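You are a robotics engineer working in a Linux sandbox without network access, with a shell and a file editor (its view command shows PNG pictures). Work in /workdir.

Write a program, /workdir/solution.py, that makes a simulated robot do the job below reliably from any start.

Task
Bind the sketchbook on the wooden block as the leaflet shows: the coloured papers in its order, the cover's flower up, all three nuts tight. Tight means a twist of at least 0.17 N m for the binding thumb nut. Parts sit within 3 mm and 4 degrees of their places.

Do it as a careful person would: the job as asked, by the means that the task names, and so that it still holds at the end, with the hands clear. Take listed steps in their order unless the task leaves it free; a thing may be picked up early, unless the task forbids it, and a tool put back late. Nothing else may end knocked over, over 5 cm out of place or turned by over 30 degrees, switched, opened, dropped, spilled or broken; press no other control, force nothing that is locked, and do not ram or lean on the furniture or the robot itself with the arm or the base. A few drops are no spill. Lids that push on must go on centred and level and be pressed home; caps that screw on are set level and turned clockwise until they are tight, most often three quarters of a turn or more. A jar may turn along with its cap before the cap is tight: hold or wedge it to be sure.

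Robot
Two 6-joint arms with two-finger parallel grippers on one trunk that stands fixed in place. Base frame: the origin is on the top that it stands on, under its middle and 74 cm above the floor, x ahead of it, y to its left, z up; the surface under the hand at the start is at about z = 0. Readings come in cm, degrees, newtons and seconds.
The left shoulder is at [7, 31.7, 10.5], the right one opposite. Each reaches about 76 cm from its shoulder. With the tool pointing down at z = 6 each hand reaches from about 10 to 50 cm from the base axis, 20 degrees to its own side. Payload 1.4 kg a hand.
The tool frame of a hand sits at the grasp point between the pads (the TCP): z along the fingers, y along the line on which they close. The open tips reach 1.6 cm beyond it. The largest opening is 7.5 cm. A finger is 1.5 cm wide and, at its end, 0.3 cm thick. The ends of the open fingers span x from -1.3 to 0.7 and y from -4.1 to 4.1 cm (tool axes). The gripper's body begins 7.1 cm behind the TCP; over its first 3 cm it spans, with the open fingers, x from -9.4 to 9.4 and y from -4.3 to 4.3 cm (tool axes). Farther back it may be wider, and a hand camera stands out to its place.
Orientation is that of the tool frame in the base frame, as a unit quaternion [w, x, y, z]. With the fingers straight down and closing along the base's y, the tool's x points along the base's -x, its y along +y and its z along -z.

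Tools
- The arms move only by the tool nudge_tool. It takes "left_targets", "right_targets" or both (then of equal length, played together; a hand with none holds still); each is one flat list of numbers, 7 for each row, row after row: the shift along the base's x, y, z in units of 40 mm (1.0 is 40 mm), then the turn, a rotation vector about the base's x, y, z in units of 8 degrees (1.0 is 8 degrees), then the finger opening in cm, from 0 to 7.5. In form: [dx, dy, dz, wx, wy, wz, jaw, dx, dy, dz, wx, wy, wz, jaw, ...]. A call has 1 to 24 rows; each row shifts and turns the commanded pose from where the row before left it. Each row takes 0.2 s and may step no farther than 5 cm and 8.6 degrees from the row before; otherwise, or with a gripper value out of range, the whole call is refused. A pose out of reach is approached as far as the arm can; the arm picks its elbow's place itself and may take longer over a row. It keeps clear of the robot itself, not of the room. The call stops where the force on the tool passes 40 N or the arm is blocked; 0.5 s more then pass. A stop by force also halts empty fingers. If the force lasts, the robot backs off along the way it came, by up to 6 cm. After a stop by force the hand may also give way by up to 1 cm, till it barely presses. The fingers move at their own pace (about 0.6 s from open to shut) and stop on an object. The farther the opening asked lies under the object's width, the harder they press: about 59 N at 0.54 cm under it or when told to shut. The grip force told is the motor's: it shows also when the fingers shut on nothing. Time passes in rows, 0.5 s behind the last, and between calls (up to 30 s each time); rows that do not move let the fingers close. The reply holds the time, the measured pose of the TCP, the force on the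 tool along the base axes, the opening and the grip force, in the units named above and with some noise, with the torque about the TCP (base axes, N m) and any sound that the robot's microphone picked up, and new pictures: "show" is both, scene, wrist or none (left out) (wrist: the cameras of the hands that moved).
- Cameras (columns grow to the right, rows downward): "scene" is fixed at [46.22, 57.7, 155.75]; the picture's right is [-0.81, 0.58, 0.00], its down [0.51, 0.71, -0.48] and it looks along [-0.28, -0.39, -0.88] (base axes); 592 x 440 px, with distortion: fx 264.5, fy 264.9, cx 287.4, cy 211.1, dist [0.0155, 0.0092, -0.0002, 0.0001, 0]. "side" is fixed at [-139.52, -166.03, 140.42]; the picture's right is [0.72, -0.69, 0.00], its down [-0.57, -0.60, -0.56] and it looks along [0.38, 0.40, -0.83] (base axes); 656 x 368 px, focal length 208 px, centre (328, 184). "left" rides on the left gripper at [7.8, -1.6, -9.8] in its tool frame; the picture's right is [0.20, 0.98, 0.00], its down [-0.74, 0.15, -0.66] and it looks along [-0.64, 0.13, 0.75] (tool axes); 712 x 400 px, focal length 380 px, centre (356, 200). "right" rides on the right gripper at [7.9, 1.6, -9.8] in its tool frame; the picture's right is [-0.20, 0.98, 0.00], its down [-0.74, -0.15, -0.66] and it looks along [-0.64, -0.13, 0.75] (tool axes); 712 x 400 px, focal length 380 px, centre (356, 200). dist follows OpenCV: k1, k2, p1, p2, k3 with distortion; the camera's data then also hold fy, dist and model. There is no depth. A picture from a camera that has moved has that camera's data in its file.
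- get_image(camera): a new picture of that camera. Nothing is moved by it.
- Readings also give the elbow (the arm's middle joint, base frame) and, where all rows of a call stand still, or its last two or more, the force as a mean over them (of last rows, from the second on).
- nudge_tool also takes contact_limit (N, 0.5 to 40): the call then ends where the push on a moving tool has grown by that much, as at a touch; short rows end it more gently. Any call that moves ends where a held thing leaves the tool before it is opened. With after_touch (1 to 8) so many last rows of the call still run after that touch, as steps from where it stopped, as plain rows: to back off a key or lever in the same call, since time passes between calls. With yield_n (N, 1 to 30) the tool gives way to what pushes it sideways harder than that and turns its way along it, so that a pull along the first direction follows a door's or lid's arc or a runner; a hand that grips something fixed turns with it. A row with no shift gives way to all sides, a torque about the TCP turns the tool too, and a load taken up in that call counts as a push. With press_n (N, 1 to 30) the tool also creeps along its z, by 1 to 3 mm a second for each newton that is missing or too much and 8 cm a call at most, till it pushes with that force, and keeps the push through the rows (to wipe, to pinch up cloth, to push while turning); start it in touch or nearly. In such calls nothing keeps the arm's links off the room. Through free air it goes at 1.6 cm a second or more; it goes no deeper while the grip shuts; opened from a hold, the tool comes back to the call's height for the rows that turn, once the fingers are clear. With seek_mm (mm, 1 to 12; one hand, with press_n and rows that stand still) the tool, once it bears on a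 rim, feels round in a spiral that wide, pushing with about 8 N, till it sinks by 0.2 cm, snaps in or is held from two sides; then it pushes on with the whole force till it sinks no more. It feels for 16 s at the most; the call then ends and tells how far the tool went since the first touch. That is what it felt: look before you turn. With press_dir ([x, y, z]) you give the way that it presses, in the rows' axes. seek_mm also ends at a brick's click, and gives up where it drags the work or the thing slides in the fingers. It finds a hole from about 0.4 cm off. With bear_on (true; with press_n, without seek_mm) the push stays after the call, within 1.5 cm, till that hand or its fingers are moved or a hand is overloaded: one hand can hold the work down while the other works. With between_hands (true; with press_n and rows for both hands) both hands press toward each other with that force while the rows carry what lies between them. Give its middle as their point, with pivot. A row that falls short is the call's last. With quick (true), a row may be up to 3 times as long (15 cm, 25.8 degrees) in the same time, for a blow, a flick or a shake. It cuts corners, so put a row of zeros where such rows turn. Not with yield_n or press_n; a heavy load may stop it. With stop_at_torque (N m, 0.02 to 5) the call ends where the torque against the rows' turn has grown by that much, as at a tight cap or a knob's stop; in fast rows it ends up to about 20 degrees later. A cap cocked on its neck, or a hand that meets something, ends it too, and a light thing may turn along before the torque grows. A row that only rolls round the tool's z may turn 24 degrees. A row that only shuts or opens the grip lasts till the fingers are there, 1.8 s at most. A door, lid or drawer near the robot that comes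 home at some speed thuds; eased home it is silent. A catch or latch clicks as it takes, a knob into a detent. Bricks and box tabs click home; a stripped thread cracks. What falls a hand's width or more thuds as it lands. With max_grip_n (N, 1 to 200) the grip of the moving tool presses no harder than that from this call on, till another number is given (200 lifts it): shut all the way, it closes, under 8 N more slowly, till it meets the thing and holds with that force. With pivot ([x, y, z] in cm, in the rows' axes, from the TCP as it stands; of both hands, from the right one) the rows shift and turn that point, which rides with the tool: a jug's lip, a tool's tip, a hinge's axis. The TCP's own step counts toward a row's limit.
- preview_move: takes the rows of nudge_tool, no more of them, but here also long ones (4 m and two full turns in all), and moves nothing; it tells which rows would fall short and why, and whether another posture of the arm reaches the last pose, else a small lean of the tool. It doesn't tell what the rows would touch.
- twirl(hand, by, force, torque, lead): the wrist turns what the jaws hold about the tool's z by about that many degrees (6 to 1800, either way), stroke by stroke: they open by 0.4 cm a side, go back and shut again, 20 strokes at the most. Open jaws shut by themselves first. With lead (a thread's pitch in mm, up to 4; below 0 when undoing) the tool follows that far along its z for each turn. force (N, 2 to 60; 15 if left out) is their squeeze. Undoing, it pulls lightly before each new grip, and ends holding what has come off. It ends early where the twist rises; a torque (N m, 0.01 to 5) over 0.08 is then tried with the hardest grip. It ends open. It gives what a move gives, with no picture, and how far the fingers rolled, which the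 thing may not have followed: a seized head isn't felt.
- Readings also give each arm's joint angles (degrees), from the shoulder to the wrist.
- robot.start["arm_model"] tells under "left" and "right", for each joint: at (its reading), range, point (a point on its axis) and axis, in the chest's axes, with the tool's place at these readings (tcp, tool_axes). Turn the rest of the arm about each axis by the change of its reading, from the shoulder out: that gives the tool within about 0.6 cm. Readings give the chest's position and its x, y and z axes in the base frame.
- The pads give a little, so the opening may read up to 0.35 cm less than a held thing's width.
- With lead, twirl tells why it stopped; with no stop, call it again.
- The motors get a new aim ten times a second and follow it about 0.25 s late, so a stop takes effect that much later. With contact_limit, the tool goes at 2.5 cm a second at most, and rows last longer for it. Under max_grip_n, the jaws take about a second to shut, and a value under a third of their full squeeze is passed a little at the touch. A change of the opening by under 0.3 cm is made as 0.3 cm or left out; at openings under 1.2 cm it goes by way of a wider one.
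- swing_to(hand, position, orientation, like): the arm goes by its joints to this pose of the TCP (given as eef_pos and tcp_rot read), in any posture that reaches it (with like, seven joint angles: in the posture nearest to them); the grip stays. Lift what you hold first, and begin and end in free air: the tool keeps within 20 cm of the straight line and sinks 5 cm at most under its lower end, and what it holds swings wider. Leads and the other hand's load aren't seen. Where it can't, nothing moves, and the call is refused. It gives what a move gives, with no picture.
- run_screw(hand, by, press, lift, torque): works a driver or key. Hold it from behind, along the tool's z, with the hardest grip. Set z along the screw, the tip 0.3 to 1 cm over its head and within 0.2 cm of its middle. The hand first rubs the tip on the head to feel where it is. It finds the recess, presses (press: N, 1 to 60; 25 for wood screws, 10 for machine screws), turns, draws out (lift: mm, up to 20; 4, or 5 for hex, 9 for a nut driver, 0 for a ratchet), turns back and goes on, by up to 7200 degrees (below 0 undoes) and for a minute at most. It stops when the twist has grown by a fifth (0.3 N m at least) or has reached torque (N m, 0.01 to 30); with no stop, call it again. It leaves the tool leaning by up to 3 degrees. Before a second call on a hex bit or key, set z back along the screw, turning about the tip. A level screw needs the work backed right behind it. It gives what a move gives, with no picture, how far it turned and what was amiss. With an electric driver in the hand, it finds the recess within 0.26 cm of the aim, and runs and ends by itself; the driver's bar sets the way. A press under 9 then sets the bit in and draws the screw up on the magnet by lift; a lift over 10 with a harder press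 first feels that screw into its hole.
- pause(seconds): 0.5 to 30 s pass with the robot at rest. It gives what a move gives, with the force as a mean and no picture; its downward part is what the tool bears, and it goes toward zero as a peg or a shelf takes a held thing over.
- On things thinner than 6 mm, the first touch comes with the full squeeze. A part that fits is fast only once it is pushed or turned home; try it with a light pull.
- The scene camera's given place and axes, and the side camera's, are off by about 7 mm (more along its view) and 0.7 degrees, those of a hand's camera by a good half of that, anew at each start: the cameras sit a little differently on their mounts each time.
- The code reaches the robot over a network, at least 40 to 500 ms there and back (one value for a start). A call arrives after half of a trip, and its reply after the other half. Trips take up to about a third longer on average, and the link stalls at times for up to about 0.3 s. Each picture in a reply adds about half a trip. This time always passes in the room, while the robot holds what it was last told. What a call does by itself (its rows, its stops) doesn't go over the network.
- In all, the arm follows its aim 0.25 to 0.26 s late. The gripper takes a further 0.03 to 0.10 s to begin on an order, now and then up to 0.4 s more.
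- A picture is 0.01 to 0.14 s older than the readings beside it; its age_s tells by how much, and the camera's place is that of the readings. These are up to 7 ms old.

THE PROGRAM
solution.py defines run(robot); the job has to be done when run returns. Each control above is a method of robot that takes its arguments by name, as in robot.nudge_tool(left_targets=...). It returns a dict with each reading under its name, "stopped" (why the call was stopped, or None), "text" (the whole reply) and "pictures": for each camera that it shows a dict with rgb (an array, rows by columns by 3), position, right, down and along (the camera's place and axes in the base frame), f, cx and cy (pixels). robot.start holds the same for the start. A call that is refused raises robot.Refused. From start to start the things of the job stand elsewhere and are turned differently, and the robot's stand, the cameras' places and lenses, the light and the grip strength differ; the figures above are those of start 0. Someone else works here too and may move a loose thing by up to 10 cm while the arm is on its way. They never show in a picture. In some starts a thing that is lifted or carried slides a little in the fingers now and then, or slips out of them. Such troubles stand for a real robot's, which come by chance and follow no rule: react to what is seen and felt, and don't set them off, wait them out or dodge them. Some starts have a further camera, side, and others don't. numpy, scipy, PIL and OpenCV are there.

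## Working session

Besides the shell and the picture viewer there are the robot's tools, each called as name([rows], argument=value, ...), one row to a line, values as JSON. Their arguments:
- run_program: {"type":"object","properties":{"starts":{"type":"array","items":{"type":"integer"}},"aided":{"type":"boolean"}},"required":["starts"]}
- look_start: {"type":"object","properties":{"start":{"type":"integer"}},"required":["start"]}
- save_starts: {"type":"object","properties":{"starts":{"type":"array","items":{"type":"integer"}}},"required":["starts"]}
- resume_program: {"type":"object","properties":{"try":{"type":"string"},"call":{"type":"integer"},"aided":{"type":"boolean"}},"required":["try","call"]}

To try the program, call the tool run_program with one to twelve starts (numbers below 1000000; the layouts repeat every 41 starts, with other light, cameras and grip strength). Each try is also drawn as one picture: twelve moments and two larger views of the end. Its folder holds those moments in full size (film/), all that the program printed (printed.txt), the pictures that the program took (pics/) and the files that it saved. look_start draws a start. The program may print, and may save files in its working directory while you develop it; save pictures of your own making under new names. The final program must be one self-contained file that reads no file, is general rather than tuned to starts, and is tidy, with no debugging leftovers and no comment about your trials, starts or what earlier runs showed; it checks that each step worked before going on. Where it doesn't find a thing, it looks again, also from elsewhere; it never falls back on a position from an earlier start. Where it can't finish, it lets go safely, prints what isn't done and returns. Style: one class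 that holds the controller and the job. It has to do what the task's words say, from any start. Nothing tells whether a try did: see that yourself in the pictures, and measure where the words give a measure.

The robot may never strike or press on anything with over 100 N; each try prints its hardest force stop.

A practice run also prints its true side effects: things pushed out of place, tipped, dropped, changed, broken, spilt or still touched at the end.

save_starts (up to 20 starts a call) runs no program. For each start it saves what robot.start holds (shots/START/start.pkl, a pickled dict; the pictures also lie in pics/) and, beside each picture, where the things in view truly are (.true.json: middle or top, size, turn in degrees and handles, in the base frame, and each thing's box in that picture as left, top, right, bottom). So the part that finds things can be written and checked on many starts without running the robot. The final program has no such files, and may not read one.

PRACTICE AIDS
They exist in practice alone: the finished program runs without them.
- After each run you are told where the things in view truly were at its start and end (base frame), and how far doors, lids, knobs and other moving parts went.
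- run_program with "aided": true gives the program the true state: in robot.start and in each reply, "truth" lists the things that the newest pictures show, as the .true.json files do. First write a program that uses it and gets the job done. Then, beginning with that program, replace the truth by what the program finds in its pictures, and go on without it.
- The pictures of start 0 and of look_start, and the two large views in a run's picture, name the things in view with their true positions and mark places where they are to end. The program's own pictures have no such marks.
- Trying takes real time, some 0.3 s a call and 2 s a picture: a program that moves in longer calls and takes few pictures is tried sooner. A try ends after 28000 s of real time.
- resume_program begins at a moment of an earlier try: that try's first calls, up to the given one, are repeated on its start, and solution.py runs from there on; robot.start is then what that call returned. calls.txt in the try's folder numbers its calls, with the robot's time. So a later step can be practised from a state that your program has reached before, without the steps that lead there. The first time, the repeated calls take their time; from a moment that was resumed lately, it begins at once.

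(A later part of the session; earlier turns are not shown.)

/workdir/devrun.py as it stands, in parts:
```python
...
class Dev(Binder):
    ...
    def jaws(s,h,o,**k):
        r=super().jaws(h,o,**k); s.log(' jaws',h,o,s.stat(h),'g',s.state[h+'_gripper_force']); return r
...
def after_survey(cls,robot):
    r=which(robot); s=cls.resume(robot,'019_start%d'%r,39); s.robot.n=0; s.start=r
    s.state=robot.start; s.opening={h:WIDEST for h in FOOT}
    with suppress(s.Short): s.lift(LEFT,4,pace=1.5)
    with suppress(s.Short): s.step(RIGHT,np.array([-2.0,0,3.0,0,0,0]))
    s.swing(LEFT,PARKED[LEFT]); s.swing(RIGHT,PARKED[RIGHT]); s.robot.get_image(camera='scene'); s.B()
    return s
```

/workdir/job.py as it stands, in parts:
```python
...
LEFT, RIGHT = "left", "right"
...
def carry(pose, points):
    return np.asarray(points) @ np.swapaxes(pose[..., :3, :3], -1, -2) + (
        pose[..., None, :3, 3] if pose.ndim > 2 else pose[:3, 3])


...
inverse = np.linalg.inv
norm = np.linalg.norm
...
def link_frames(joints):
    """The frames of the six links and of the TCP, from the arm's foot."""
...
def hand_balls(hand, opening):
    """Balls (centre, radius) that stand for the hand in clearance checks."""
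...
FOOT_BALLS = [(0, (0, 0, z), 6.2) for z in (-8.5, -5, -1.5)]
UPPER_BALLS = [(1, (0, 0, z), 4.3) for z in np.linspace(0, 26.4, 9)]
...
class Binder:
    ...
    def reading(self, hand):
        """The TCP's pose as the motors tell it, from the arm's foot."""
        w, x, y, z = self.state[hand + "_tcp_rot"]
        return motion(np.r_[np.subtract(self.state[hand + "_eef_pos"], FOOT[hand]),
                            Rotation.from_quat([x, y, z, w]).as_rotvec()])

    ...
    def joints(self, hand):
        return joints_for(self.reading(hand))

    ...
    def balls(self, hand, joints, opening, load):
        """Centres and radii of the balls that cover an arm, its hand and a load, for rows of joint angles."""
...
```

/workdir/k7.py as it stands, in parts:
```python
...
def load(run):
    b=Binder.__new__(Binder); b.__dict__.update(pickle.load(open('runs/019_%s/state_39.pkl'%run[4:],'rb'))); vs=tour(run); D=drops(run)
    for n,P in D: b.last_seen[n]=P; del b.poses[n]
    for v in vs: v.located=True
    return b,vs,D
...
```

```bash
cd /workdir && cat src/a_geometry.py | sed -n 60,136p; cat src/c_world.py
```

```text
def any_turns(count, random):
    return motion(np.c_[np.zeros((count, 3)), Rotation.from_quat(random.normal(size=(count, 4))).as_rotvec()])


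def spread(along, about):
    """Six standard deviations of a pose from those of its place (cm) and its turn (degrees)."""
    return np.r_[np.ones(3) * along, np.ones(3) * about * DEG]


def heading(pose):
    return np.arctan2(pose[1, 0] - pose[0, 1], pose[0, 0] + pose[1, 1]) / DEG


inverse = np.linalg.inv
norm = np.linalg.norm
DOWN = turn(y=180)


# The arms. Joints: yaw, shoulder, elbow, wrist pitch, wrist swing, roll.

FOOT = {LEFT: (6.02, 30, 10.5), RIGHT: (6.02, -30, 10.5)}
JOINT_PLACES = np.array([[0, 0, 0], [2, 0, 0], [0, 0, 26.4], [-6, 0, 24.5], [0, 0, 7.4], [0, 0, 0]])
JOINT_AXES = np.array([[0, 0, 1], [0, 1, 0], [0, 1, 0], [0, 1, 0], [-1, 0, 0], [0, 0, 1]])
FLANGE = shift(4.41, 0, 16.63)
LOWEST = np.array([-140, -88, 2, -88, -88, -118])
HIGHEST = np.array([140, 118, 175, 88, 88, 118])
LINK_MASSES = np.array([0, 1.5, 1.0, 0.47, 0.4, 0.7])
LINK_CENTRES = np.array([[0, 0, 0], [0, 0, 13.2], [-3, 0, 12.2], [0, 0, 3.7], [0, 0, 1], [1.5, 0, 7]])
MOUNT = {LEFT: motion(np.r_[7.87, -1.64, -9.79, np.array([-34.36, -28.0, 74.74]) * DEG]),
         RIGHT: motion(np.r_[7.84, 1.64, -9.81, np.array([-29.46, -36.25, 96.8]) * DEG])}


def link_frames(joints):
    """The frames of the six links and of the TCP, from the arm's foot."""
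    turns = np.asarray(joints, float)[..., None] * DEG * JOINT_AXES
    steps = motion(np.concatenate([np.broadcast_to(JOINT_PLACES, turns.shape), turns], -1))
    frames = [steps[..., 0, :, :]]
    for k in range(1, 6):
        frames.append(frames[-1] @ steps[..., k, :, :])
    return np.stack(frames + [frames[-1] @ FLANGE], -3)


def gravity_torques(joints):
    frames = link_frames(joints)[..., :6, :, :]
    origins = frames[..., :3, 3]
    centres = origins + (frames[..., :3, :3] @ LINK_CENTRES[..., None])[..., 0]
    beyond = np.triu(np.ones((6, 6))) * LINK_MASSES
    levers = beyond @ centres - beyond.sum(1)[:, None] * origins
    hinges = (frames[..., :3, :3] @ JOINT_AXES[..., None])[..., 0]
    return (np.cross(levers, [0, 0, -0.0981]) * hinges).sum(-1)


def joints_for(pose):
    """The joint angles for TCP poses given from the arm's foot; NaN beyond its reach."""
    x, y, z = np.moveaxis((pose @ inverse(FLANGE))[..., :3, 3], -1, 0)
    yaw = np.arctan2(y, x)
    in_plane = np.moveaxis(motion(yaw[..., None] * [0, 0, 0, 0, 0, -1]) @ pose, (-2, -1), (0, 1))
    swing = np.arcsin(np.clip(in_plane[1, 2], -1, 1))
    pitch = (np.arctan2(in_plane[0, 2], in_plane[2, 2]) + 30 * DEG) % (2 * np.pi) - 30 * DEG
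    roll = np.arctan2(in_plane[1, 0], in_plane[1, 1])
    out = np.hypot(x, y) - JOINT_PLACES[1, 0] - JOINT_PLACES[4, 2] * np.sin(pitch)
    up = z - JOINT_PLACES[4, 2] * np.cos(pitch)
    upper, fore = norm(JOINT_PLACES[2]), norm(JOINT_PLACES[3])
    cosine = (out ** 2 + up ** 2 - upper ** 2 - fore ** 2) / (2 * upper * fore)
    bend = np.arccos(np.where(np.abs(cosine) < 1, cosine, np.nan))
    shoulder = np.arctan2(out, up) - np.arctan2(fore * np.sin(bend), upper + fore * cosine)
    elbow = bend + np.arctan2(-JOINT_PLACES[3, 0], JOINT_PLACES[3, 2])
    return np.stack([yaw, shoulder, elbow, pitch - shoulder - elbow, swing, roll], -1) / DEG


def joint_room(joints):
    """Degrees left to the nearest joint limit."""
    return np.nan_to_num(np.minimum(joints - LOWEST, HIGHEST - joints), nan=-99).min(-1)


# The hands, in their tool frames.

FINGER_EDGES = np.array([[[0.60, 0.25, 1.50], [0.58, 0.64, -0.60]], [[0.60, 0.69, -1.12], [0.60, 1.78, -3.72]],
                         [[-0.65, -0.04, 1.39], [-4.65, 0.19, -3.02]], [[0.46, 0.01, 1.57], [0.51, 0.20, 1.61]]])
FINGER_SECTIONS = np.array([[1.6, -0.65, 0.62, 0.25], [-0.8, -2.6, 0.62, 0.68], [-4.8, -6.4, 0.7, 2.3],
                            [-6.5, -9.0, 1.1, 2.5]])  # z, x from, x to, thickness
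FINGERTIP = 1.6
WIDEST = 7.5


def finger_edges(opening):
    return [stroke(*((edge + [0, opening / 2, 0]) * [1, side, 1])) for side in (-1, 1) for edge in FINGER_EDGES]


def hand_hulls(opening):
    """Convex pieces that together cover the hand in its own camera."""
    hulls = [np.array([(x, y, z) for x in (-3, 1.1) for y in (-4.6, 4.6) for z in (-6.3, -8)])]
    for side in (-1, 1):
        for pair in zip(FINGER_SECTIONS, FINGER_SECTIONS[1:]):
            hulls.append(np.array([(x, side * (opening / 2 + y), z)
                                   for z, back, front, thick in pair for x in (back, front) for y in (0, thick)]))
    return hulls


def hand_balls(hand, opening):
    """Balls (centre, radius) that stand for the hand in clearance checks."""
    balls = [(*MOUNT[hand][:3, 3] * t + [0, 0, -10.6 + 9.79 * t], radius)
             for t, radius in ((0.3, 1), (0.5, 1), (0.7, 1), (1, 2))]
    balls += [(x, y, -8.7, 1.7) for x in (-7.8, -5.4, -3, -0.6) for y in (-2.8, 0, 2.8)]
    balls += [(-4.41, 0, -12, 3.2), (-4.41, 0, -16, 4)]
    for z in (1.45, 0.7, 0, -0.8, -1.7, -2.7, -3.8, -5, -6.2):
        back, front, thick = (np.interp(-z, -FINGER_SECTIONS[:, 0], FINGER_SECTIONS[:, k]) for k in (1, 2, 3))
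        for x in np.linspace(back + thick / 2, front - thick / 2, int((front - back) / 1.5) + 2):
            balls += [(x, side * (opening + thick) / 2, z, thick / 2) for side in (-1, 1)]
    return np.array(balls)


def shape_balls(shape):
    balls = []
    for kind, pose, size in shape:
        if kind in ("box", "rod"):
            grid = np.meshgrid(*[np.linspace(-half, half, int(half) + 1) if half >= 1 else [0] for half in size])
            balls += [(*point, max(size.min(), 0.3)) for point in carry(pose, np.stack(grid, -1).reshape(-1, 3))]
    return np.array(balls)


# Balls (link, centre, radius) that stand for the arm, and the camera mast between the arms in the base frame.
FOOT_BALLS = [(0, (0, 0, z), 6.2) for z in (-8.5, -5, -1.5)]
UPPER_BALLS = [(1, (0, 0, z), 4.3) for z in np.linspace(0, 26.4, 9)]
ARM_BALLS = (FOOT_BALLS + UPPER_BALLS + [(2, (-4, 0, 2), 7)] + [(2, (-6, 0, z), 4) for z in (8, 12, 16, 20)]
             + [(3, (0, 0, z), 3.8) for z in (0, 4)] + [(3, (-7.3, 0, 7.4), 4.2)])
MAST = [box((0, 0, 50), (5, 5, 100)), box((0, 0, 3), (13, 13, 6))]


# The binding kit. Holes and posts lie along y. A part's origin is its middle; the bar's is on top of its plate.

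BOARD_TOP, BLOCK_TOP = 0.9, 5.9
PITCH = 5.2
POSTS = (0, -PITCH, PITCH)
HOLE_RADIUS = 0.35
GROOVE_X = 2.7
BAR_THICK, POST_TOP = 0.4, 4.7
SHEET_WIDTH, SHEET_LENGTH, SHEET_HOLES = 11.8, 14.8, 4.8
STRIP_THICK = 0.5
NUTS = ("nut 1", "nut 2", "nut 3")
NUT_RADIUS, NUT_HEIGHT = 1.2, 1.2
RACK_Y, RACK_X = 25.5, (-7.2, -3.2, 0.8, 4.8)
STRIP_REST = shift(-15.5, -27, 2.15)
SLOTS = {"blue paper": (0, -1), "back cover": (1, -1), "brown paper": (2, -1), "yellow paper": (3, -1),
         "front cover": (0, 1), "green paper": (1, 1), "white paper": (2, 1), "pink paper": (3, 1)}
ORDER = ("back cover", "white paper", "yellow paper", "pink paper", "blue paper", "green paper", "brown paper",
         "front cover")


def thickness(sheet):
    return 0.3 if "cover" in sheet else 0.5


STACK_TOP = BLOCK_TOP + sum(map(thickness, ORDER))


def slot_pose(place, side):
    """A sheet upright in the rack, holes down."""
    return axes((0, 0, -1), (0, -side, 0), (-side, 0, 0),
                (RACK_X[place], side * RACK_Y, BOARD_TOP + SHEET_WIDTH / 2))


def sheet_shape(thick):
    return [box((0, 0, 0), (SHEET_WIDTH, SHEET_LENGTH, thick))]


def holes(x, thick):
    return [ring((x, y, thick / 2), HOLE_RADIUS) for y in POSTS]


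def sheet_points(step):
    x, y = np.meshgrid(np.arange(-5, 5.1, step), np.arange(-6, 6.1, step))
    return np.c_[x.ravel(), y.ravel(), 0 * x.ravel()]


def right_way_round(view, name, pose):
    """A seen sheet's pose, turned so that its holes are on the +x side and the cover's flower is on the +z face."""
    def colours(pose, spots):
        face = np.sign(carry(inverse(pose), view.camera[:3, 3])[2]) * thickness(name) / 2
        return lookup(view.image, project(view, carry(pose, np.array(spots) + [0, 0, face])))

    def holed(pose):
        patches = colours(pose, [sheet_points(1) / 10 + [SHEET_HOLES, y, 0] for y in POSTS])
        plain = np.median(patches, 1, keepdims=True)
        return np.median(np.percentile(norm(patches - plain, axis=2) / (norm(plain, axis=2) + 30), 85, axis=1))

    pose = max((pose, pose @ turn(z=180)), key=holed)
    if name != "front cover":
        return pose
    label = np.median(colours(pose, [sheet_points(1) / 2])[..., 1])
    margin = np.median(colours(pose, [[(x, y, 0) for x in range(-5, 5) for y in (-6.5, 6.5)]])[..., 1])
    facing = carry(inverse(pose), view.camera[:3, 3])[2] > 0
    return pose if facing == (label > 2 * margin + 5) else pose @ turn(x=180)


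def board_shape():
    shape = [box((-6, 0, BOARD_TOP / 2), (30, 80, BOARD_TOP))]
    for side in (-1, 1):
        shape += [box((-4.85, side * 6.8, 1.4), (0.6, 2.8, 1)), box((0, side * 9.5, 1.4), (3.2, 0.9, 1)),
                  box((-15.5, -27 + side * 2.75, 1.4), (5, 1, 1))]
        faces = sorted(RACK_X[place] + a * (thickness(name) / 2 + 0.1)
                       for name, (place, rack) in SLOTS.items() if rack == side for a in (-1, 1))
        ends = np.reshape([faces[0] - 1.25, *faces, faces[-1] + 1.25], (-1, 2))
        shape += [box(((a + b) / 2, side * RACK_Y + y, 2.4), (b - a, 1.5, 3)) for a, b in ends for y in (-2.7, 2.7)]
    return shape


GROOVE_CORNERS = [np.array([GROOVE_X + a * 0.88, b * 7.08, BLOCK_TOP]) for a, b in ((1, 1), (1, -1), (-1, -1), (-1, 1))]
BLOCK = [box((0, 0, 3.4), (9, 18, 5))] + [stroke(GROOVE_CORNERS[k - 1], GROOVE_CORNERS[k]) for k in range(4)]
TIPS = [ring((0, y, POST_TOP), 0.22) for y in POSTS]
BAR = [box((0, 0, -0.16), (1.58, 13.92, 0.32))] + [rod((0, y, 2.275), 0.3, 4.55) for y in POSTS] + TIPS
STRIP = [box((0, 0, 0), (2.2, SHEET_LENGTH, STRIP_THICK))] + holes(0, STRIP_THICK)
NUT = [rod((0, 0, 0.14), NUT_RADIUS, 0.72), ring((0, 0, NUT_HEIGHT / 2), 0.32)]
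NUT_FROM_AFAR = [rod((0, 0, 0.16), 1.15, 0.88), ring((0, 0, NUT_HEIGHT / 2), 0.3)]
SEAT = shift(GROOVE_X, 0, BLOCK_TOP - 0.02)
FINISHED = [box((GROOVE_X - SHEET_HOLES, 0, 8), (SHEET_WIDTH + 2, SHEET_LENGTH + 2, 4.5))] + placed(SEAT, BAR)

# Where loose parts may lie.

def floor_spots(step):
    """A grid of places on the board and on the table round it."""
    x, y = (part.ravel() for part in np.meshgrid(np.arange(-32, 13, step), np.arange(-45, 48, step)))
    return np.c_[x, y, BOARD_TOP * ((np.abs(x + 6) < 15) & (np.abs(y) < 40))]


def fallen_sheets(place, random, count=300000):
    """Poses in which a sheet may lie or lean round the place of its fall; many have only tipped over in the rack."""
    poses, tipped = any_turns(count, random), count // 6
    poses[:, :2, 3] = random.normal(place[:2], 7, (count, 2))
    poses[:tipped] = (motion(random.normal(np.r_[place, 0, 0, 0], spread((6, 3, 0), 6), (tipped, 6)))
                      @ motion(random.uniform(0, np.pi, (tipped, 1)) * [0, 0, 0, 0, 1, 0]))
    poses[:, 2, 3] = np.abs(poses[:, 2, :2]) @ [SHEET_WIDTH / 2, SHEET_LENGTH / 2] + random.uniform(0, 4.5, count)
    poses[::8, 2, 3] += random.uniform(0, 9, len(poses[::8]))
    return poses


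def resting_ways(name):
    """Pairs of the poses in which a part can rest and the places at which it can do so."""
    if name == "bar":
        return [([turn(z=yaw) @ shift(0, 0, BAR_THICK) for yaw in range(0, 180, 6)], floor_spots(0.7)),
                ([turn(z=yaw) @ shift(-2, 0, 0.8) @ turn(y=96) for yaw in range(0, 360, 6)], floor_spots(0.7))]
    if name == "strip":
        return [([np.eye(4)], STRIP_REST[None, :3, 3]),
                ([turn(z=yaw) @ shift(0, 0, STRIP_THICK / 2) for yaw in range(0, 180, 6)], floor_spots(0.7))]
    cover = np.array([(x, y, STACK_TOP) for x in np.arange(-8, 2, 0.25) for y in np.arange(-7.5, 7.5, 0.25)])
    ways = [([shift(0, 0, NUT_HEIGHT / 2)], np.vstack([floor_spots(0.25), cover]))]
    for yaw, out, half in ((0, 15, 40), (90, 40, 15), (180, 15, 40), (270, 40, 15)):
        x, y = (part.ravel() for part in np.meshgrid(out + np.arange(0.5, 1.3, 0.25), np.arange(-half, half, 0.25)))
        ways.append(([turn(z=yaw) @ shift(0, 0, height) @ turn(y=tilt) for height, tilt in ((0.85, 27), (1.1, 53))],
                     carry(shift(-6, 0, 0) @ turn(z=yaw), np.c_[x, y, 0 * x])))
    return ways


# The table, the cloth beside the board, the walls to the left and behind, and the leaflet's stand.
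KEEP_OUT = [box((0, 0, -10), (300, 300, 20)), box((6, -62, 4), (44, 40, 8)), box((0, 56.5, 40), (200, 20, 100)),
            box((36, 0, 40), (20, 200, 100))] + placed(shift(10.5, 0, 0) @ turn(y=19), [box((5, 0, 14), (10, 46, 30))])


# Postures and grasps.

SURVEY = {LEFT: ([20, 0, 82, 85, -40, -90], [45, 0, 82, 85, -40, -90], [70, 0, 82, 85, -40, -90],
                 [100, 20, 70, 85, -50, -85], [90, -20, 110, 80, -35, -65], [80, -5, 80, 85, -20, -65],
                 [-5, 0, 82, 85, -40, -90], [-30, 10, 70, 80, -20, -95], [-30, -20, 102, 80, 0, -30],
                 [-20, -20, 102, 85, 40, 90], [15, 10, 72, 85, 40, 90], [30, -20, 102, 75, 0, 30]),
          RIGHT: ([60, 25, 50, 85, 40, 90], [45, 15, 67, 85, 40, 90], [60, 20, 62, 70, 0, 0],
                  [70, 20, 62, 85, -40, -90], [76, 38, 74, 2, -50, 105])}
PARKED = {LEFT: [60, -15, 92, 75, 0, 0], RIGHT: [25, -25, 120, 15, 0, 90]}
APPROACH = 5.5
SHEET_OPENING = 2.6
WATCH = shift(1, 0, 38) @ turn(z=232) @ turn(x=172) @ turn(y=-15)


def edge_pinch(x, y, angle, flip=0):
    """A grasp of a sheet with the fingers along its faces."""
    return shift(x, y, 0) @ turn(z=angle) @ axes((0, 1, 0), (0, 0, 1), (1, 0, 0)) @ turn(z=flip)


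def edge_pinches():
    """(cost, grasp, how deep its TCP lies in the sheet) all round a sheet."""
    pinches, balls = [], hand_balls(LEFT, SHEET_OPENING)
    for side, (out, across) in zip((0, 90, 180, 270), 2 * [(SHEET_WIDTH, SHEET_LENGTH), (SHEET_LENGTH, SHEET_WIDTH)]):
        for along, slant, depth, flip in product(np.linspace(0.4 - across / 2, across / 2 - 0.4, 9), range(-45, 46, 15),
                                                 (1.3, 0.5, -0.2, -0.65), (0, 180)):
            grasp = turn(z=side) @ edge_pinch(-out / 2, along, slant, flip) @ shift(0, 0, depth)
            if (abs(along + (depth + 1) * np.sin(slant * DEG)) < across / 2 - 0.8
                    and (distances(sheet_shape(0.5), carry(grasp, balls[:, :3])) - balls[:, 3]).min() > 0.6):
                pinches.append((abs(slant) / 90 + (1.3 - depth) / 2, grasp, depth))
    return pinches


def scoop(pose, grasp, depth, pitch, leeway):
    """For a hand that points down more steeply than a sheet lies: the grasp that puts its lower finger under the
    edge, and the sheet's pose once that edge is raised until the sheet lies along the fingers."""
    up = np.sign((pose @ grasp)[2, 1]) * np.sign(pitch)
    entry = grasp @ shift(0, 0, -depth) @ turn(x=up * pitch) @ shift(0, up * leeway, depth)
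    far = np.sign(grasp[:3, 2].round(2)) * [SHEET_WIDTH / 2, SHEET_LENGTH / 2, 0]
    return entry, about(far, np.r_[0, 0, 0, up * pitch * DEG * grasp[:3, 0]])


def off_sheet(grasp):
    """The open hand's pose after it has left the sheet over the nearest edge."""
    x, y = grasp[:2, 3]
    return (shift(0, 5 * np.sign(y), 0) if abs(y) > SHEET_LENGTH / 2 - 2.5 else shift(5 * np.sign(x), 0, 0)) @ grasp


SHEET_GRASP = {LEFT: edge_pinch(-4.3, 5.8, -35), RIGHT: edge_pinch(-5.2, -5.5, 22)}
EDGE_PINCHES = edge_pinches()
HANDOVER = shift(5, -22, 27) @ turn(z=12) @ turn(y=10) @ turn(x=-5)
MEETINGS = any_turns(12000, np.random.default_rng(0))
MEETINGS[:, :3, 3] = np.random.default_rng(1).uniform((-10, -42, 24), (8, -18, 42), (len(MEETINGS), 3))


def pinch(height, lean, yaw=0, along=0):
    """A grasp from above with the fingertips at this height in the part, leaning about their closing line."""
    return shift(0, along, height) @ turn(z=yaw) @ DOWN @ turn(y=-lean) @ shift(0, 0, -FINGERTIP)


NUT_GRASP = pinch(-0.3, 14)
NUT_START, STROKE_START, STROKE_END = 40, 80, -60
NUT_OPENING = 3.4
SPARE_PLACES = [(x, y) for x in (-17, -14) for y in range(-9, 25, 3)]

# Per loose part: jaw opening, width and force of the grip, half its width and the depth of its underside, the turns
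# that leave it the same, how far it may lean when put down, and (cost, grasp) for fitting it and for only moving it.
LOOSE = {
    "bar": SimpleNamespace(
        opening=2.6, width=0.6, force=200, half=0.8, under=BAR_THICK, turns=(0, 180), leans=(0, -6, 6, -12, 12),
        fitting=[(abs(yaw) / 40 + abs(lean - 5) / 20, pinch(1.8, lean, yaw))
                 for yaw in range(-60, 61, 20) for lean in range(-15, 36, 10)],
        moving=[(abs(lean) / 40 + back, pinch(0.9, lean) @ shift(0, 0, -back))
                for lean in range(-60, 61, 5) for back in (0, 0.15, 0.3)]),
    "strip": SimpleNamespace(
        opening=3.8, width=2.2, force=200, half=1.1, under=STRIP_THICK / 2, turns=(0, 180), leans=(0,), moving=[],
        fitting=[(abs(lean - 10) / 20 + 9 * (height + 0.15), pinch(height, lean, -90 * side, -1.3 * side))
                 for side in (-1, 1) for lean in (-10, 0, 10, 20) for height in (-0.15, -0.05)]),
    "nut": SimpleNamespace(
        opening=4.0, width=2.4, force=25, half=NUT_RADIUS, under=NUT_HEIGHT / 2, turns=range(-180, 180, 10),
        leans=(0, -10, 10, -20, 20, -30, 30),
        fitting=[(abs(lean - 14) / 8, pinch(-0.3, lean)) for lean in (0, 7, 14, 21)],
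        moving=[(abs(lean) / 20 + 3 * back + abs(side) / 5, turn(x=side) @ pinch(-0.3, lean) @ shift(0, 0, -back))
                for lean in range(-60, 61, 10) for back in (0, 0.25, 0.5) for side in range(-20, 21, 10)])}
LOOSE.update({name: LOOSE["nut"] for name in NUTS})
```

```bash
cd /workdir && cat > solution.py <<'E'
import sys; sys.path.insert(0,'/workdir')
from devrun import *
def own(s,h,J,op):
    c,r=s.balls(h,J,op,None); inner,outer=slice(len(FOOT_BALLS+UPPER_BALLS)),slice(len(ARM_BALLS),None)
    return (norm(c[:,outer,None]-c[:,None,inner],axis=-1)-r[outer,None]-r[inner]).min((1,2))
def prev(s,robot,h,Js,op):
    P=[s.reading(h)]+[link_frames(j)[6] for j in Js]
    rows=[np.r_[g[:3]/4,g[3:]/DEG/8,op] for g in (gap(a,b) for a,b in zip(P,P[1:]))]
    return robot.preview_move(**{h+'_targets':np.concatenate(rows).tolist()})
def run(robot):
    s=after_survey(Dev,robot); rng=np.random.default_rng(0); out=[]
    s.jaws(LEFT,4.0)
    for h in FOOT: s.model[h][6:]=0; s.trim[h]=np.eye(4)
    N=400000
    J=np.c_[rng.uniform(-60,110,N),rng.uniform(-70,20,N),rng.uniform(100,175,N),rng.uniform(20,86,N),rng.uniform(-50,50,N),rng.uniform(-115,115,N)]
    T=link_frames(J)[:,6]; J=J[(T[:,2,3]>-10.5)&(T[:,2,3]<-3)&(T[:,2,2]<-.5)&(np.hypot(T[:,0,3],T[:,1,3])<17)][:4000]
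    o=own(s,LEFT,J,4.0); J=J[(o>-3)&(o<4)][:700]; print(len(J))
    t=time.time()
    for k,j in enumerate(J):
        q=s.joints(LEFT); m=j.copy(); m[1]+=20; m[2]-=35
        r=prev(s,robot,LEFT,[(q+m)/2,m,(m+j)/2,j],4.0)
        if k<6: print(j.round(),own(s,LEFT,j[None],4.0),r['text'],[x for x in r if x!='text'])
        out.append((j,r['text']))
    print(time.time()-t); pickle.dump(out,open('self_left.pkl','wb'))
    print(robot.pause(seconds=.5)['t'])
E
```

```text
(no output)
```

run_program(starts=[82], aided=true)

```text
start 82: the program ran to its end; ended at 267 s after 707 calls; force stops 0; side effects: none; picture: runs/023_start82/film.png
truly, at the start (base frame, cm): post bar middle [28.8, 58.7, 3.5], turned 89.0 degrees; back cover middle [37.8, 8.5, 6.8], turned 90.0 degrees; white paper block middle [41.8, 59.5, 6.8], turned 90.0 degrees; yellow paper block middle [45.8, 8.5, 6.8], turned 90.0 degrees; blue paper block middle [33.8, 8.5, 6.8], turned 90.0 degrees; green paper block middle [37.8, 59.5, 6.8], turned 90.0 degrees; brown paper block middle [41.8, 8.5, 6.8], turned 90.0 degrees; front cover middle [33.8, 59.5, 6.8], turned 90.0 degrees; spine strip middle [25.5, 7.0, 2.2], turned -90.0 degrees; binding thumb nut middle [25.2, 31.2, 1.5], turned 41.0 degrees; binding thumb nut middle [42.0, 47.4, 1.5], turned 100.0 degrees; yellow t-shirt middle [43.7, -21.0, 2.2], its own corners (two of the hem, then the upper outer ends) [[38.7, -23.3, 0.3], [44.1, -20.4, 0.2], [46.9, -27.2, 0.1], [39.3, -9.5, 0.1]], the middle of its top edge [48.2, -17.5, 0.2], 22% lying open; bookbinding board middle [35.0, 34.0, 2.0], turned -90.0 degrees; binding block middle [41.0, 34.0, 3.4], turned -90.0 degrees
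truly, at the end (base frame, cm): post bar middle [28.8, 58.7, 3.5], turned 89.0 degrees; back cover middle [37.8, 8.5, 6.8], turned 90.0 degrees; white paper block middle [41.8, 59.5, 6.8], turned 90.0 degrees; yellow paper block middle [45.8, 8.5, 6.8], turned 90.0 degrees; blue paper block middle [33.8, 8.5, 6.8], turned 90.0 degrees; green paper block middle [37.8, 59.5, 6.8], turned 90.0 degrees; front cover middle [33.8, 59.5, 6.8], turned 90.0 degrees; spine strip middle [25.5, 7.0, 2.2], turned -90.0 degrees; binding thumb nut middle [25.2, 31.2, 1.5], turned 41.0 degrees; binding thumb nut middle [42.0, 47.4, 1.5], turned 100.0 degrees; yellow t-shirt middle [43.7, -21.0, 2.2], its own corners (two of the hem, then the upper outer ends) [[38.7, -23.3, 0.3], [44.1, -20.4, 0.2], [46.9, -27.2, 0.1], [39.3, -9.5, 0.1]], the middle of its top edge [48.2, -17.5, 0.2], 22% lying open; bookbinding board middle [35.0, 34.0, 2.0], turned -90.0 degrees; binding block middle [41.0, 34.0, 3.4], turned -90.0 degrees
700
[-55.   4. 136.  86.  43. -82.] [2.7] every row is in reach ['stopped', 'every row is in reach', 'truth', 'pictures']
[  6. -43. 156.  58. -10. -13.] [-2.21] left hand would fall short: row 4 (row 4: the arm would meet the robot's body; short by 4.5 cm and 4.0 degrees; no clear posture reaches the last pose from here; it does with the tool turned by [7.0, 13.0, -1.0] degrees about the base axes) ['stopped', 'left hand would fall short', 'truth', 'pictures']
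[  7. -22. 150.  76. -25. -26.] [-2.16] left hand would fall short: row 4 (row 4: the arm would meet the robot's body; short by 3.8 cm and 3.0 degrees; no clear posture reaches the last pose from here) ['stopped', 'left hand would fall short', 'truth', 'pictures']
[ -3. -46. 152.  69. -16. -82.] [-0.94] left hand would fall short: row 4 (row 4: the arm would meet the robot's body; short by 2.6 cm and 2.0 degrees; no clear posture reaches the last pose from here; it does with the tool turned by [3.0, 14.0, -4.0] degrees about the base axes) ['stopped', 'left hand would fall short', 'truth', 'pictures']
[102. -57. 161.  41.  25. -51.] [2.3] every row is in reach ['stopped', 'every row is in reach', 'truth', 'pictures']
[ -1. -66. 157.  47.  12. -38.] [1.63] every row is in reach ['stopped', 'every row is in reach', 'truth', 'pictures']
287.9511878490448
266.6
```

```bash
cd /workdir && cat > p1.py <<'E'
from devtools import *
import pickle,re
from collections import Counter
D=pickle.load(open('runs/023_start82/self_left.pkl','rb'))
J=np.array([j for j,_ in D]); txt=[t for _,t in D]
print(Counter(re.sub(r'short by.*','',t)[:110] for t in txt).most_common(8))
bad=np.array(['meet' in t for t in txt]); ok=np.array(['every row' in t for t in txt])
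L=link_frames(J); hb=hand_balls(LEFT,4.0)
c=carry(L[:,6],hb[:,:3])
inner=np.concatenate([carry(L[:,l],[p]) for l,p,_ in FOOT_BALLS+UPPER_BALLS],1); ri=np.array([r for *_,r in FOOT_BALLS+UPPER_BALLS])
d=norm(c[:,:,None]-inner[:,None],axis=-1)-hb[:,3][None,:,None]-ri
o=d.min((1,2))
for a in np.arange(-3,4,.5):
    m=(o>=a)&(o<a+.5); print(a,bad[m].sum(),ok[m].sum())
for k in np.flatnonzero(bad&(o>1.2))[:25]:
    i,j=np.unravel_index(d[k].argmin(),d[k].shape); print(J[k].round(),o[k].round(1),hb[i].round(1),j,re.findall(r'short by [\d.]+',txt[k]))
print()
for k in np.flatnonzero(ok&(o<1.0))[:25]:
    i,j=np.unravel_index(d[k].argmin(),d[k].shape); print(J[k].round(),o[k].round(1),hb[i].round(1),j)
E
python3 p1.py
```

```text
[("left hand would fall short: row 4 (row 4: the arm would meet the robot's body; ", 432), ('every row is in reach', 257), ("left hand would fall short: row 3, 4 (row 3: the arm would meet the robot's body; ", 11)]
-3.0 61 0
-2.5 87 0
-2.0 72 2
-1.5 64 4
-1.0 48 13
-0.5 32 18
0.0 17 29
0.5 16 30
1.0 12 31
1.5 17 28
2.0 8 26
2.5 6 26
3.0 1 31
3.5 2 19
[ 78. -21. 138.  73.   1. -48.] 1.2 [-0.4  3.2 -5.   1.2] 3 ['short by 2.0']
[-59.  -3. 133.  76. -12. -23.] 2.0 [0.5 2.1 1.4 0.1] 1 ['short by 2.5']
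[ 39. -20. 153.  62.  33.  59.] 1.4 [-3.  -2.8 -8.7  1.7] 2 ['short by 1.9']
[105.   2. 142.  70. -15. -49.] 1.2 [-0.4  3.2 -5.   1.2] 2 ['short by 4.2']
[ 48.  13. 145.  60.  38.  48.] 4.0 [-5.5 -3.2 -5.   1.2] 0 ['short by 0.6']
[ 67.  13. 141.  72.  25.  93.] 1.7 [-7.3 -3.2 -6.2  1.2] 1 ['short by 3.3']
[107. -34. 141.  67.  -4. -32.] 1.9 [-0.2  3.2 -6.2  1.2] 3 ['short by 1.1']
[ 99.   4. 145.  71. -40. -52.] 2.8 [-7.3  3.2 -6.2  1.2] 1 ['short by 2.5']
[ 96.  18. 126.  83.   2. -76.] 2.6 [-0.6  2.1  1.4  0.1] 1 ['short by 2.4']
[  83.  -11.  139.   78.   10. -107.] 1.7 [-4.5  3.2 -5.   1.2] 3 ['short by 3.1']
[-26.  17. 138.  72. -38.  73.] 1.6 [  7.9  -1.6 -10.6   2. ] 1 ['short by 1.1']
[ -38.    4.  132.   84.    3. -107.] 2.5 [-0.6  2.1  1.4  0.1] 1 ['short by 0.5']
[ 86.  15. 147.  55.  29.  32.] 1.7 [-0.4 -3.2 -5.   1.2] 0 ['short by 3.5']
[105. -30. 155.  54. -15. -75.] 1.9 [-3.   2.8 -8.7  1.7] 2 ['short by 2.5']
[ 38. -24. 148.  66.  22.  52.] 1.2 [-1.2 -3.2 -6.2  1.2] 2 ['short by 1.4']
[ 86.  -4. 141.  61.   8. -61.] 3.4 [0.4 2.2 0.7 0.2] 0 ['short by 1.7']
[ 88. -13. 155.  54. -40. -47.] 1.9 [-0.6  2.8 -8.7  1.7] 2 ['short by 0.7']
[108. -42. 159.  49.   7. -91.] 2.2 [-3.   2.8 -8.7  1.7] 2 ['short by 1.5']
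[ 59. -26. 148.  65.  14.  60.] 1.5 [-1.2 -3.2 -6.2  1.2] 2 ['short by 2.0']
[ 83.  -3. 144.  65.   7.  67.] 2.1 [-2.  -2.9 -3.8  0.9] 1 ['short by 3.1']
[  93.  -27.  144.   73.   19. -114.] 1.3 [-4.3  3.2 -6.2  1.2] 3 ['short by 2.1']
[ 105.  -18.  146.   69.   29. -105.] 1.7 [-0.4  3.2 -5.   1.2] 1 ['short by 2.1']
[ 76.   6. 142.  62.  25.  93.] 3.6 [-7.3 -3.2 -6.2  1.2] 1 ['short by 2.3']
[ 62. -17. 142.  66.   3.  42.] 1.9 [-0.2 -3.2 -6.2  1.2] 3 ['short by 2.4']
[100.  11. 145.  63.  21.  68.] 1.3 [-5.5 -3.2 -5.   1.2] 0 ['short by 3.2']

[ 34. -20. 145.  71.  21. -93.] 0.8 [-0.4  3.2 -5.   1.2] 2
[ 30. -70. 161.  56.  44. -77.] 0.1 [-0.6  2.8 -8.7  1.7] 2
[ 79. -56. 165.  42. -21. -58.] 0.6 [ -4.4   0.  -16.    4. ] 3
[-47. -21. 166.  50.  49.  36.] -0.8 [ -4.4   0.  -16.    4. ] 3
[ 24. -60. 159.  55. -37.  76.] 0.4 [-0.6 -2.8 -8.7  1.7] 3
[ 85. -32. 156.  59.  50. -82.] 0.9 [-0.6  2.8 -8.7  1.7] 2
[ -5. -56. 167.  40.  -1.  71.] 0.3 [ -4.4   0.  -16.    4. ] 3
[ 50. -39. 154.  57. -33. -28.] 0.5 [-0.6  2.8 -8.7  1.7] 3
[ 34.  14. 128.  70.   0.   6.] 0.8 [  7.9  -1.6 -10.6   2. ] 5
[-35.   1. 135.  64. -10.  25.] 0.2 [  7.9  -1.6 -10.6   2. ] 4
[ 91. -19. 141.  79.  34. -71.] 0.9 [-0.2  3.2 -6.2  1.2] 3
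[ 23. -37. 153.  56.  -6.  53.] 0.4 [-0.6 -2.8 -8.7  1.7] 3
[ -4.  10. 137.  83.  25. -64.] -1.0 [0.5 2.1 1.4 0.1] 1
[ 18. -49. 161.  46.  48. -46.] -0.2 [  7.9  -1.6 -10.6   2. ] 1
[ 87. -32. 153.  52. -41. -10.] 0.7 [  7.9  -1.6 -10.6   2. ] 4
[ 84. -38. 146.  60. -13. -13.] 0.2 [  7.9  -1.6 -10.6   2. ] 4
[ 12.  10. 132.  84.  -9.  93.] 0.3 [-0.6 -2.1  1.4  0.1] 1
[-13.  13. 142.  72.   6.  60.] -1.6 [-1.2 -2.2  0.7  0.2] 0
[ 48. -40. 143.  72. -24.  79.] 0.8 [-0.2 -3.2 -6.2  1.2] 3
[ 19. -61. 168.  40.  -9. -36.] -0.2 [ -4.4   0.  -16.    4. ] 3
[-38.   1. 134.  85. -15.  86.] -1.2 [ 0.5 -2.1  1.4  0.1] 1
[  -7.  -56.  163.   54.   10. -113.] -0.6 [-7.8  2.8 -8.7  1.7] 2
[  6. -30. 150.  60.  13. -54.] 0.7 [-0.6  2.8 -8.7  1.7] 3
[  9.  -3. 149.  68. -27. -40.] 0.2 [-0.2  3.2 -6.2  1.2] 2
[ -3. -59. 154.  60. -18. 112.] 0.9 [-5.4 -2.8 -8.7  1.7] 3
```

```bash
cd /workdir && cat >> p1.py <<'E'
from PIL import Image
im=np.full((900,1350,3),255,np.uint8)
# free space witnessed by OK poses: hand ball surfaces, by height slices
zs=[(-10.5,-8.5),(-8.5,-6.5),(-6.5,-4),(-4,-1),(-1,3),(3,8)]
for n,(a,b) in enumerate(zs):
    ox,oy=225+450*(n%3),225+450*(n//3)
    for k in np.flatnonzero(ok):
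        for p,r in zip(c[k],hb[:,3]):
            if a<=p[2]<b and abs(p[0])<18 and abs(p[1])<18: cv2.circle(im,(int(ox+12*p[0]),int(oy-12*p[1])),max(int(12*r),1),(0,160,0),1)
    cv2.circle(im,(ox,oy),int(6.2*12),(255,0,0),1); cv2.putText(im,'%.1f..%.1f'%(a,b),(ox-210,oy-200),0,.6,(0,0,0))
    for k in np.flatnonzero(bad&(o>0.8)):
        for p,r in zip(c[k],hb[:,3]):
            if a<=p[2]<b and np.hypot(*p[:2])<14: cv2.circle(im,(int(ox+12*p[0]),int(oy-12*p[1])),1,(0,0,255),-1)
cv2.imwrite('p1.png',im)
E
python3 p1.py >/dev/null
```

```text
(no output)
```

View /workdir/p1.png

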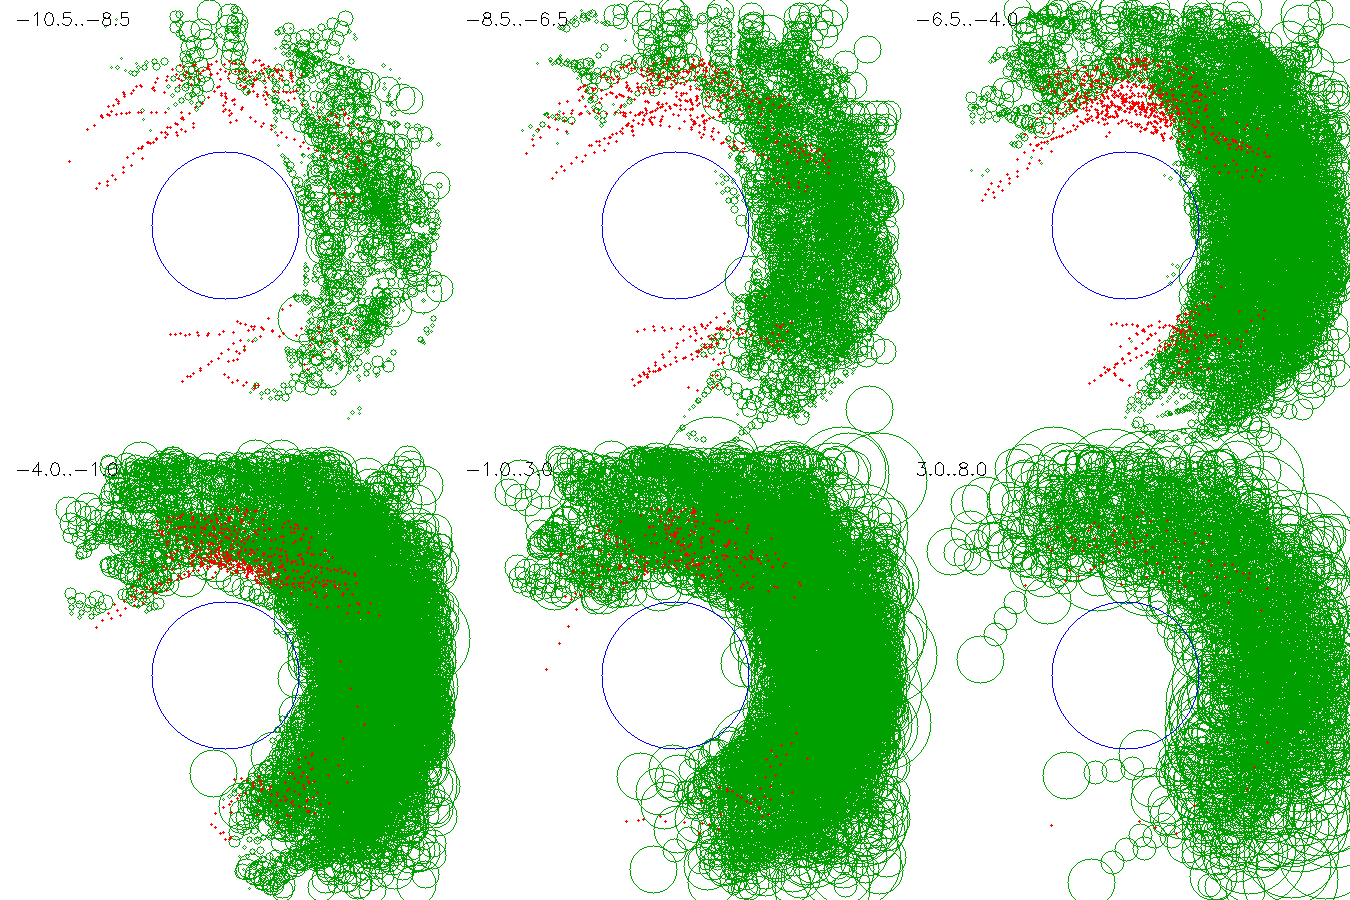

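```bash
cd /workdir && cat > p2.py <<'E'
from devtools import *
import pickle,re
from scipy.optimize import differential_evolution
D=pickle.load(open('runs/023_start82/self_left.pkl','rb'))
J=np.array([j for j,_ in D]); txt=[t for _,t in D]
bad=np.array(['meet' in t for t in txt])
L=link_frames(J); hb=hand_balls(LEFT,4.0)
c=carry(L[:,6],hb[:,:3]); r=hb[:,3]
up=np.concatenate([carry(L[:,1],[(0,0,z)]) for z in np.linspace(0,26.4,9)],1)
du=(norm(c[:,:,None]-up[:,None],axis=-1)-r[None,:,None]).min(1)
def boxd(p,ce,h):
    q=np.abs(p-ce)-h; return norm(np.maximum(q,0),axis=-1)+np.minimum(q.max(-1),0)
def free(x):
    hx,hy,top,rd,r0,z0,ru,rs,x0=x
    d1=(boxd(c,np.array([0,0,-20]),np.array([hx,hy,20+top]))-rd-r).min(1)
    cl=carry(inverse(L[:,0]),c)
    d2=(boxd(cl,np.array([x0,0,-20]),np.array([0,0,20+z0]))-r0-r).min(1)
    return np.min([d1,d2,du[:,1:].min(1)-ru,du[:,0]-rs],0)
def cost(x):
    f=free(x); return (np.logaddexp(0,np.where(bad,f,-f)*4)).mean()
res=differential_evolution(cost,[(0,7),(0,14),(-11,-2),(0,5),(2,8),(-8,3),(1,6),(2,7),(-2,2)],maxiter=60,popsize=10,seed=0,tol=1e-3)
print(res.x.round(2),res.fun); f=free(res.x)
for a in np.arange(-2,2,.25):
    m=(f>=a)&(f<a+.25); print(a,bad[m].sum(),(~bad)[m].sum())
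print((bad&(f>2)).sum(),(~bad&(f<-2)).sum())
E
time python3 p2.py
```

```text
[ 2.31  8.34 -5.65  1.49  5.2   1.57  3.49  4.25 -0.3 ] 0.1417674353852312
-2.0 34 0
-1.75 39 0
-1.5 37 1
-1.25 36 0
-1.0 28 3
-0.75 32 8
-0.5 28 1
-0.25 12 9
0.0 15 11
0.25 3 24
0.5 3 24
0.75 0 19
1.0 0 20
1.25 0 18
1.5 0 20
1.75 0 14
0 0
real	1m5.412s
user	1m7.510s
sys	0m0.096s
```

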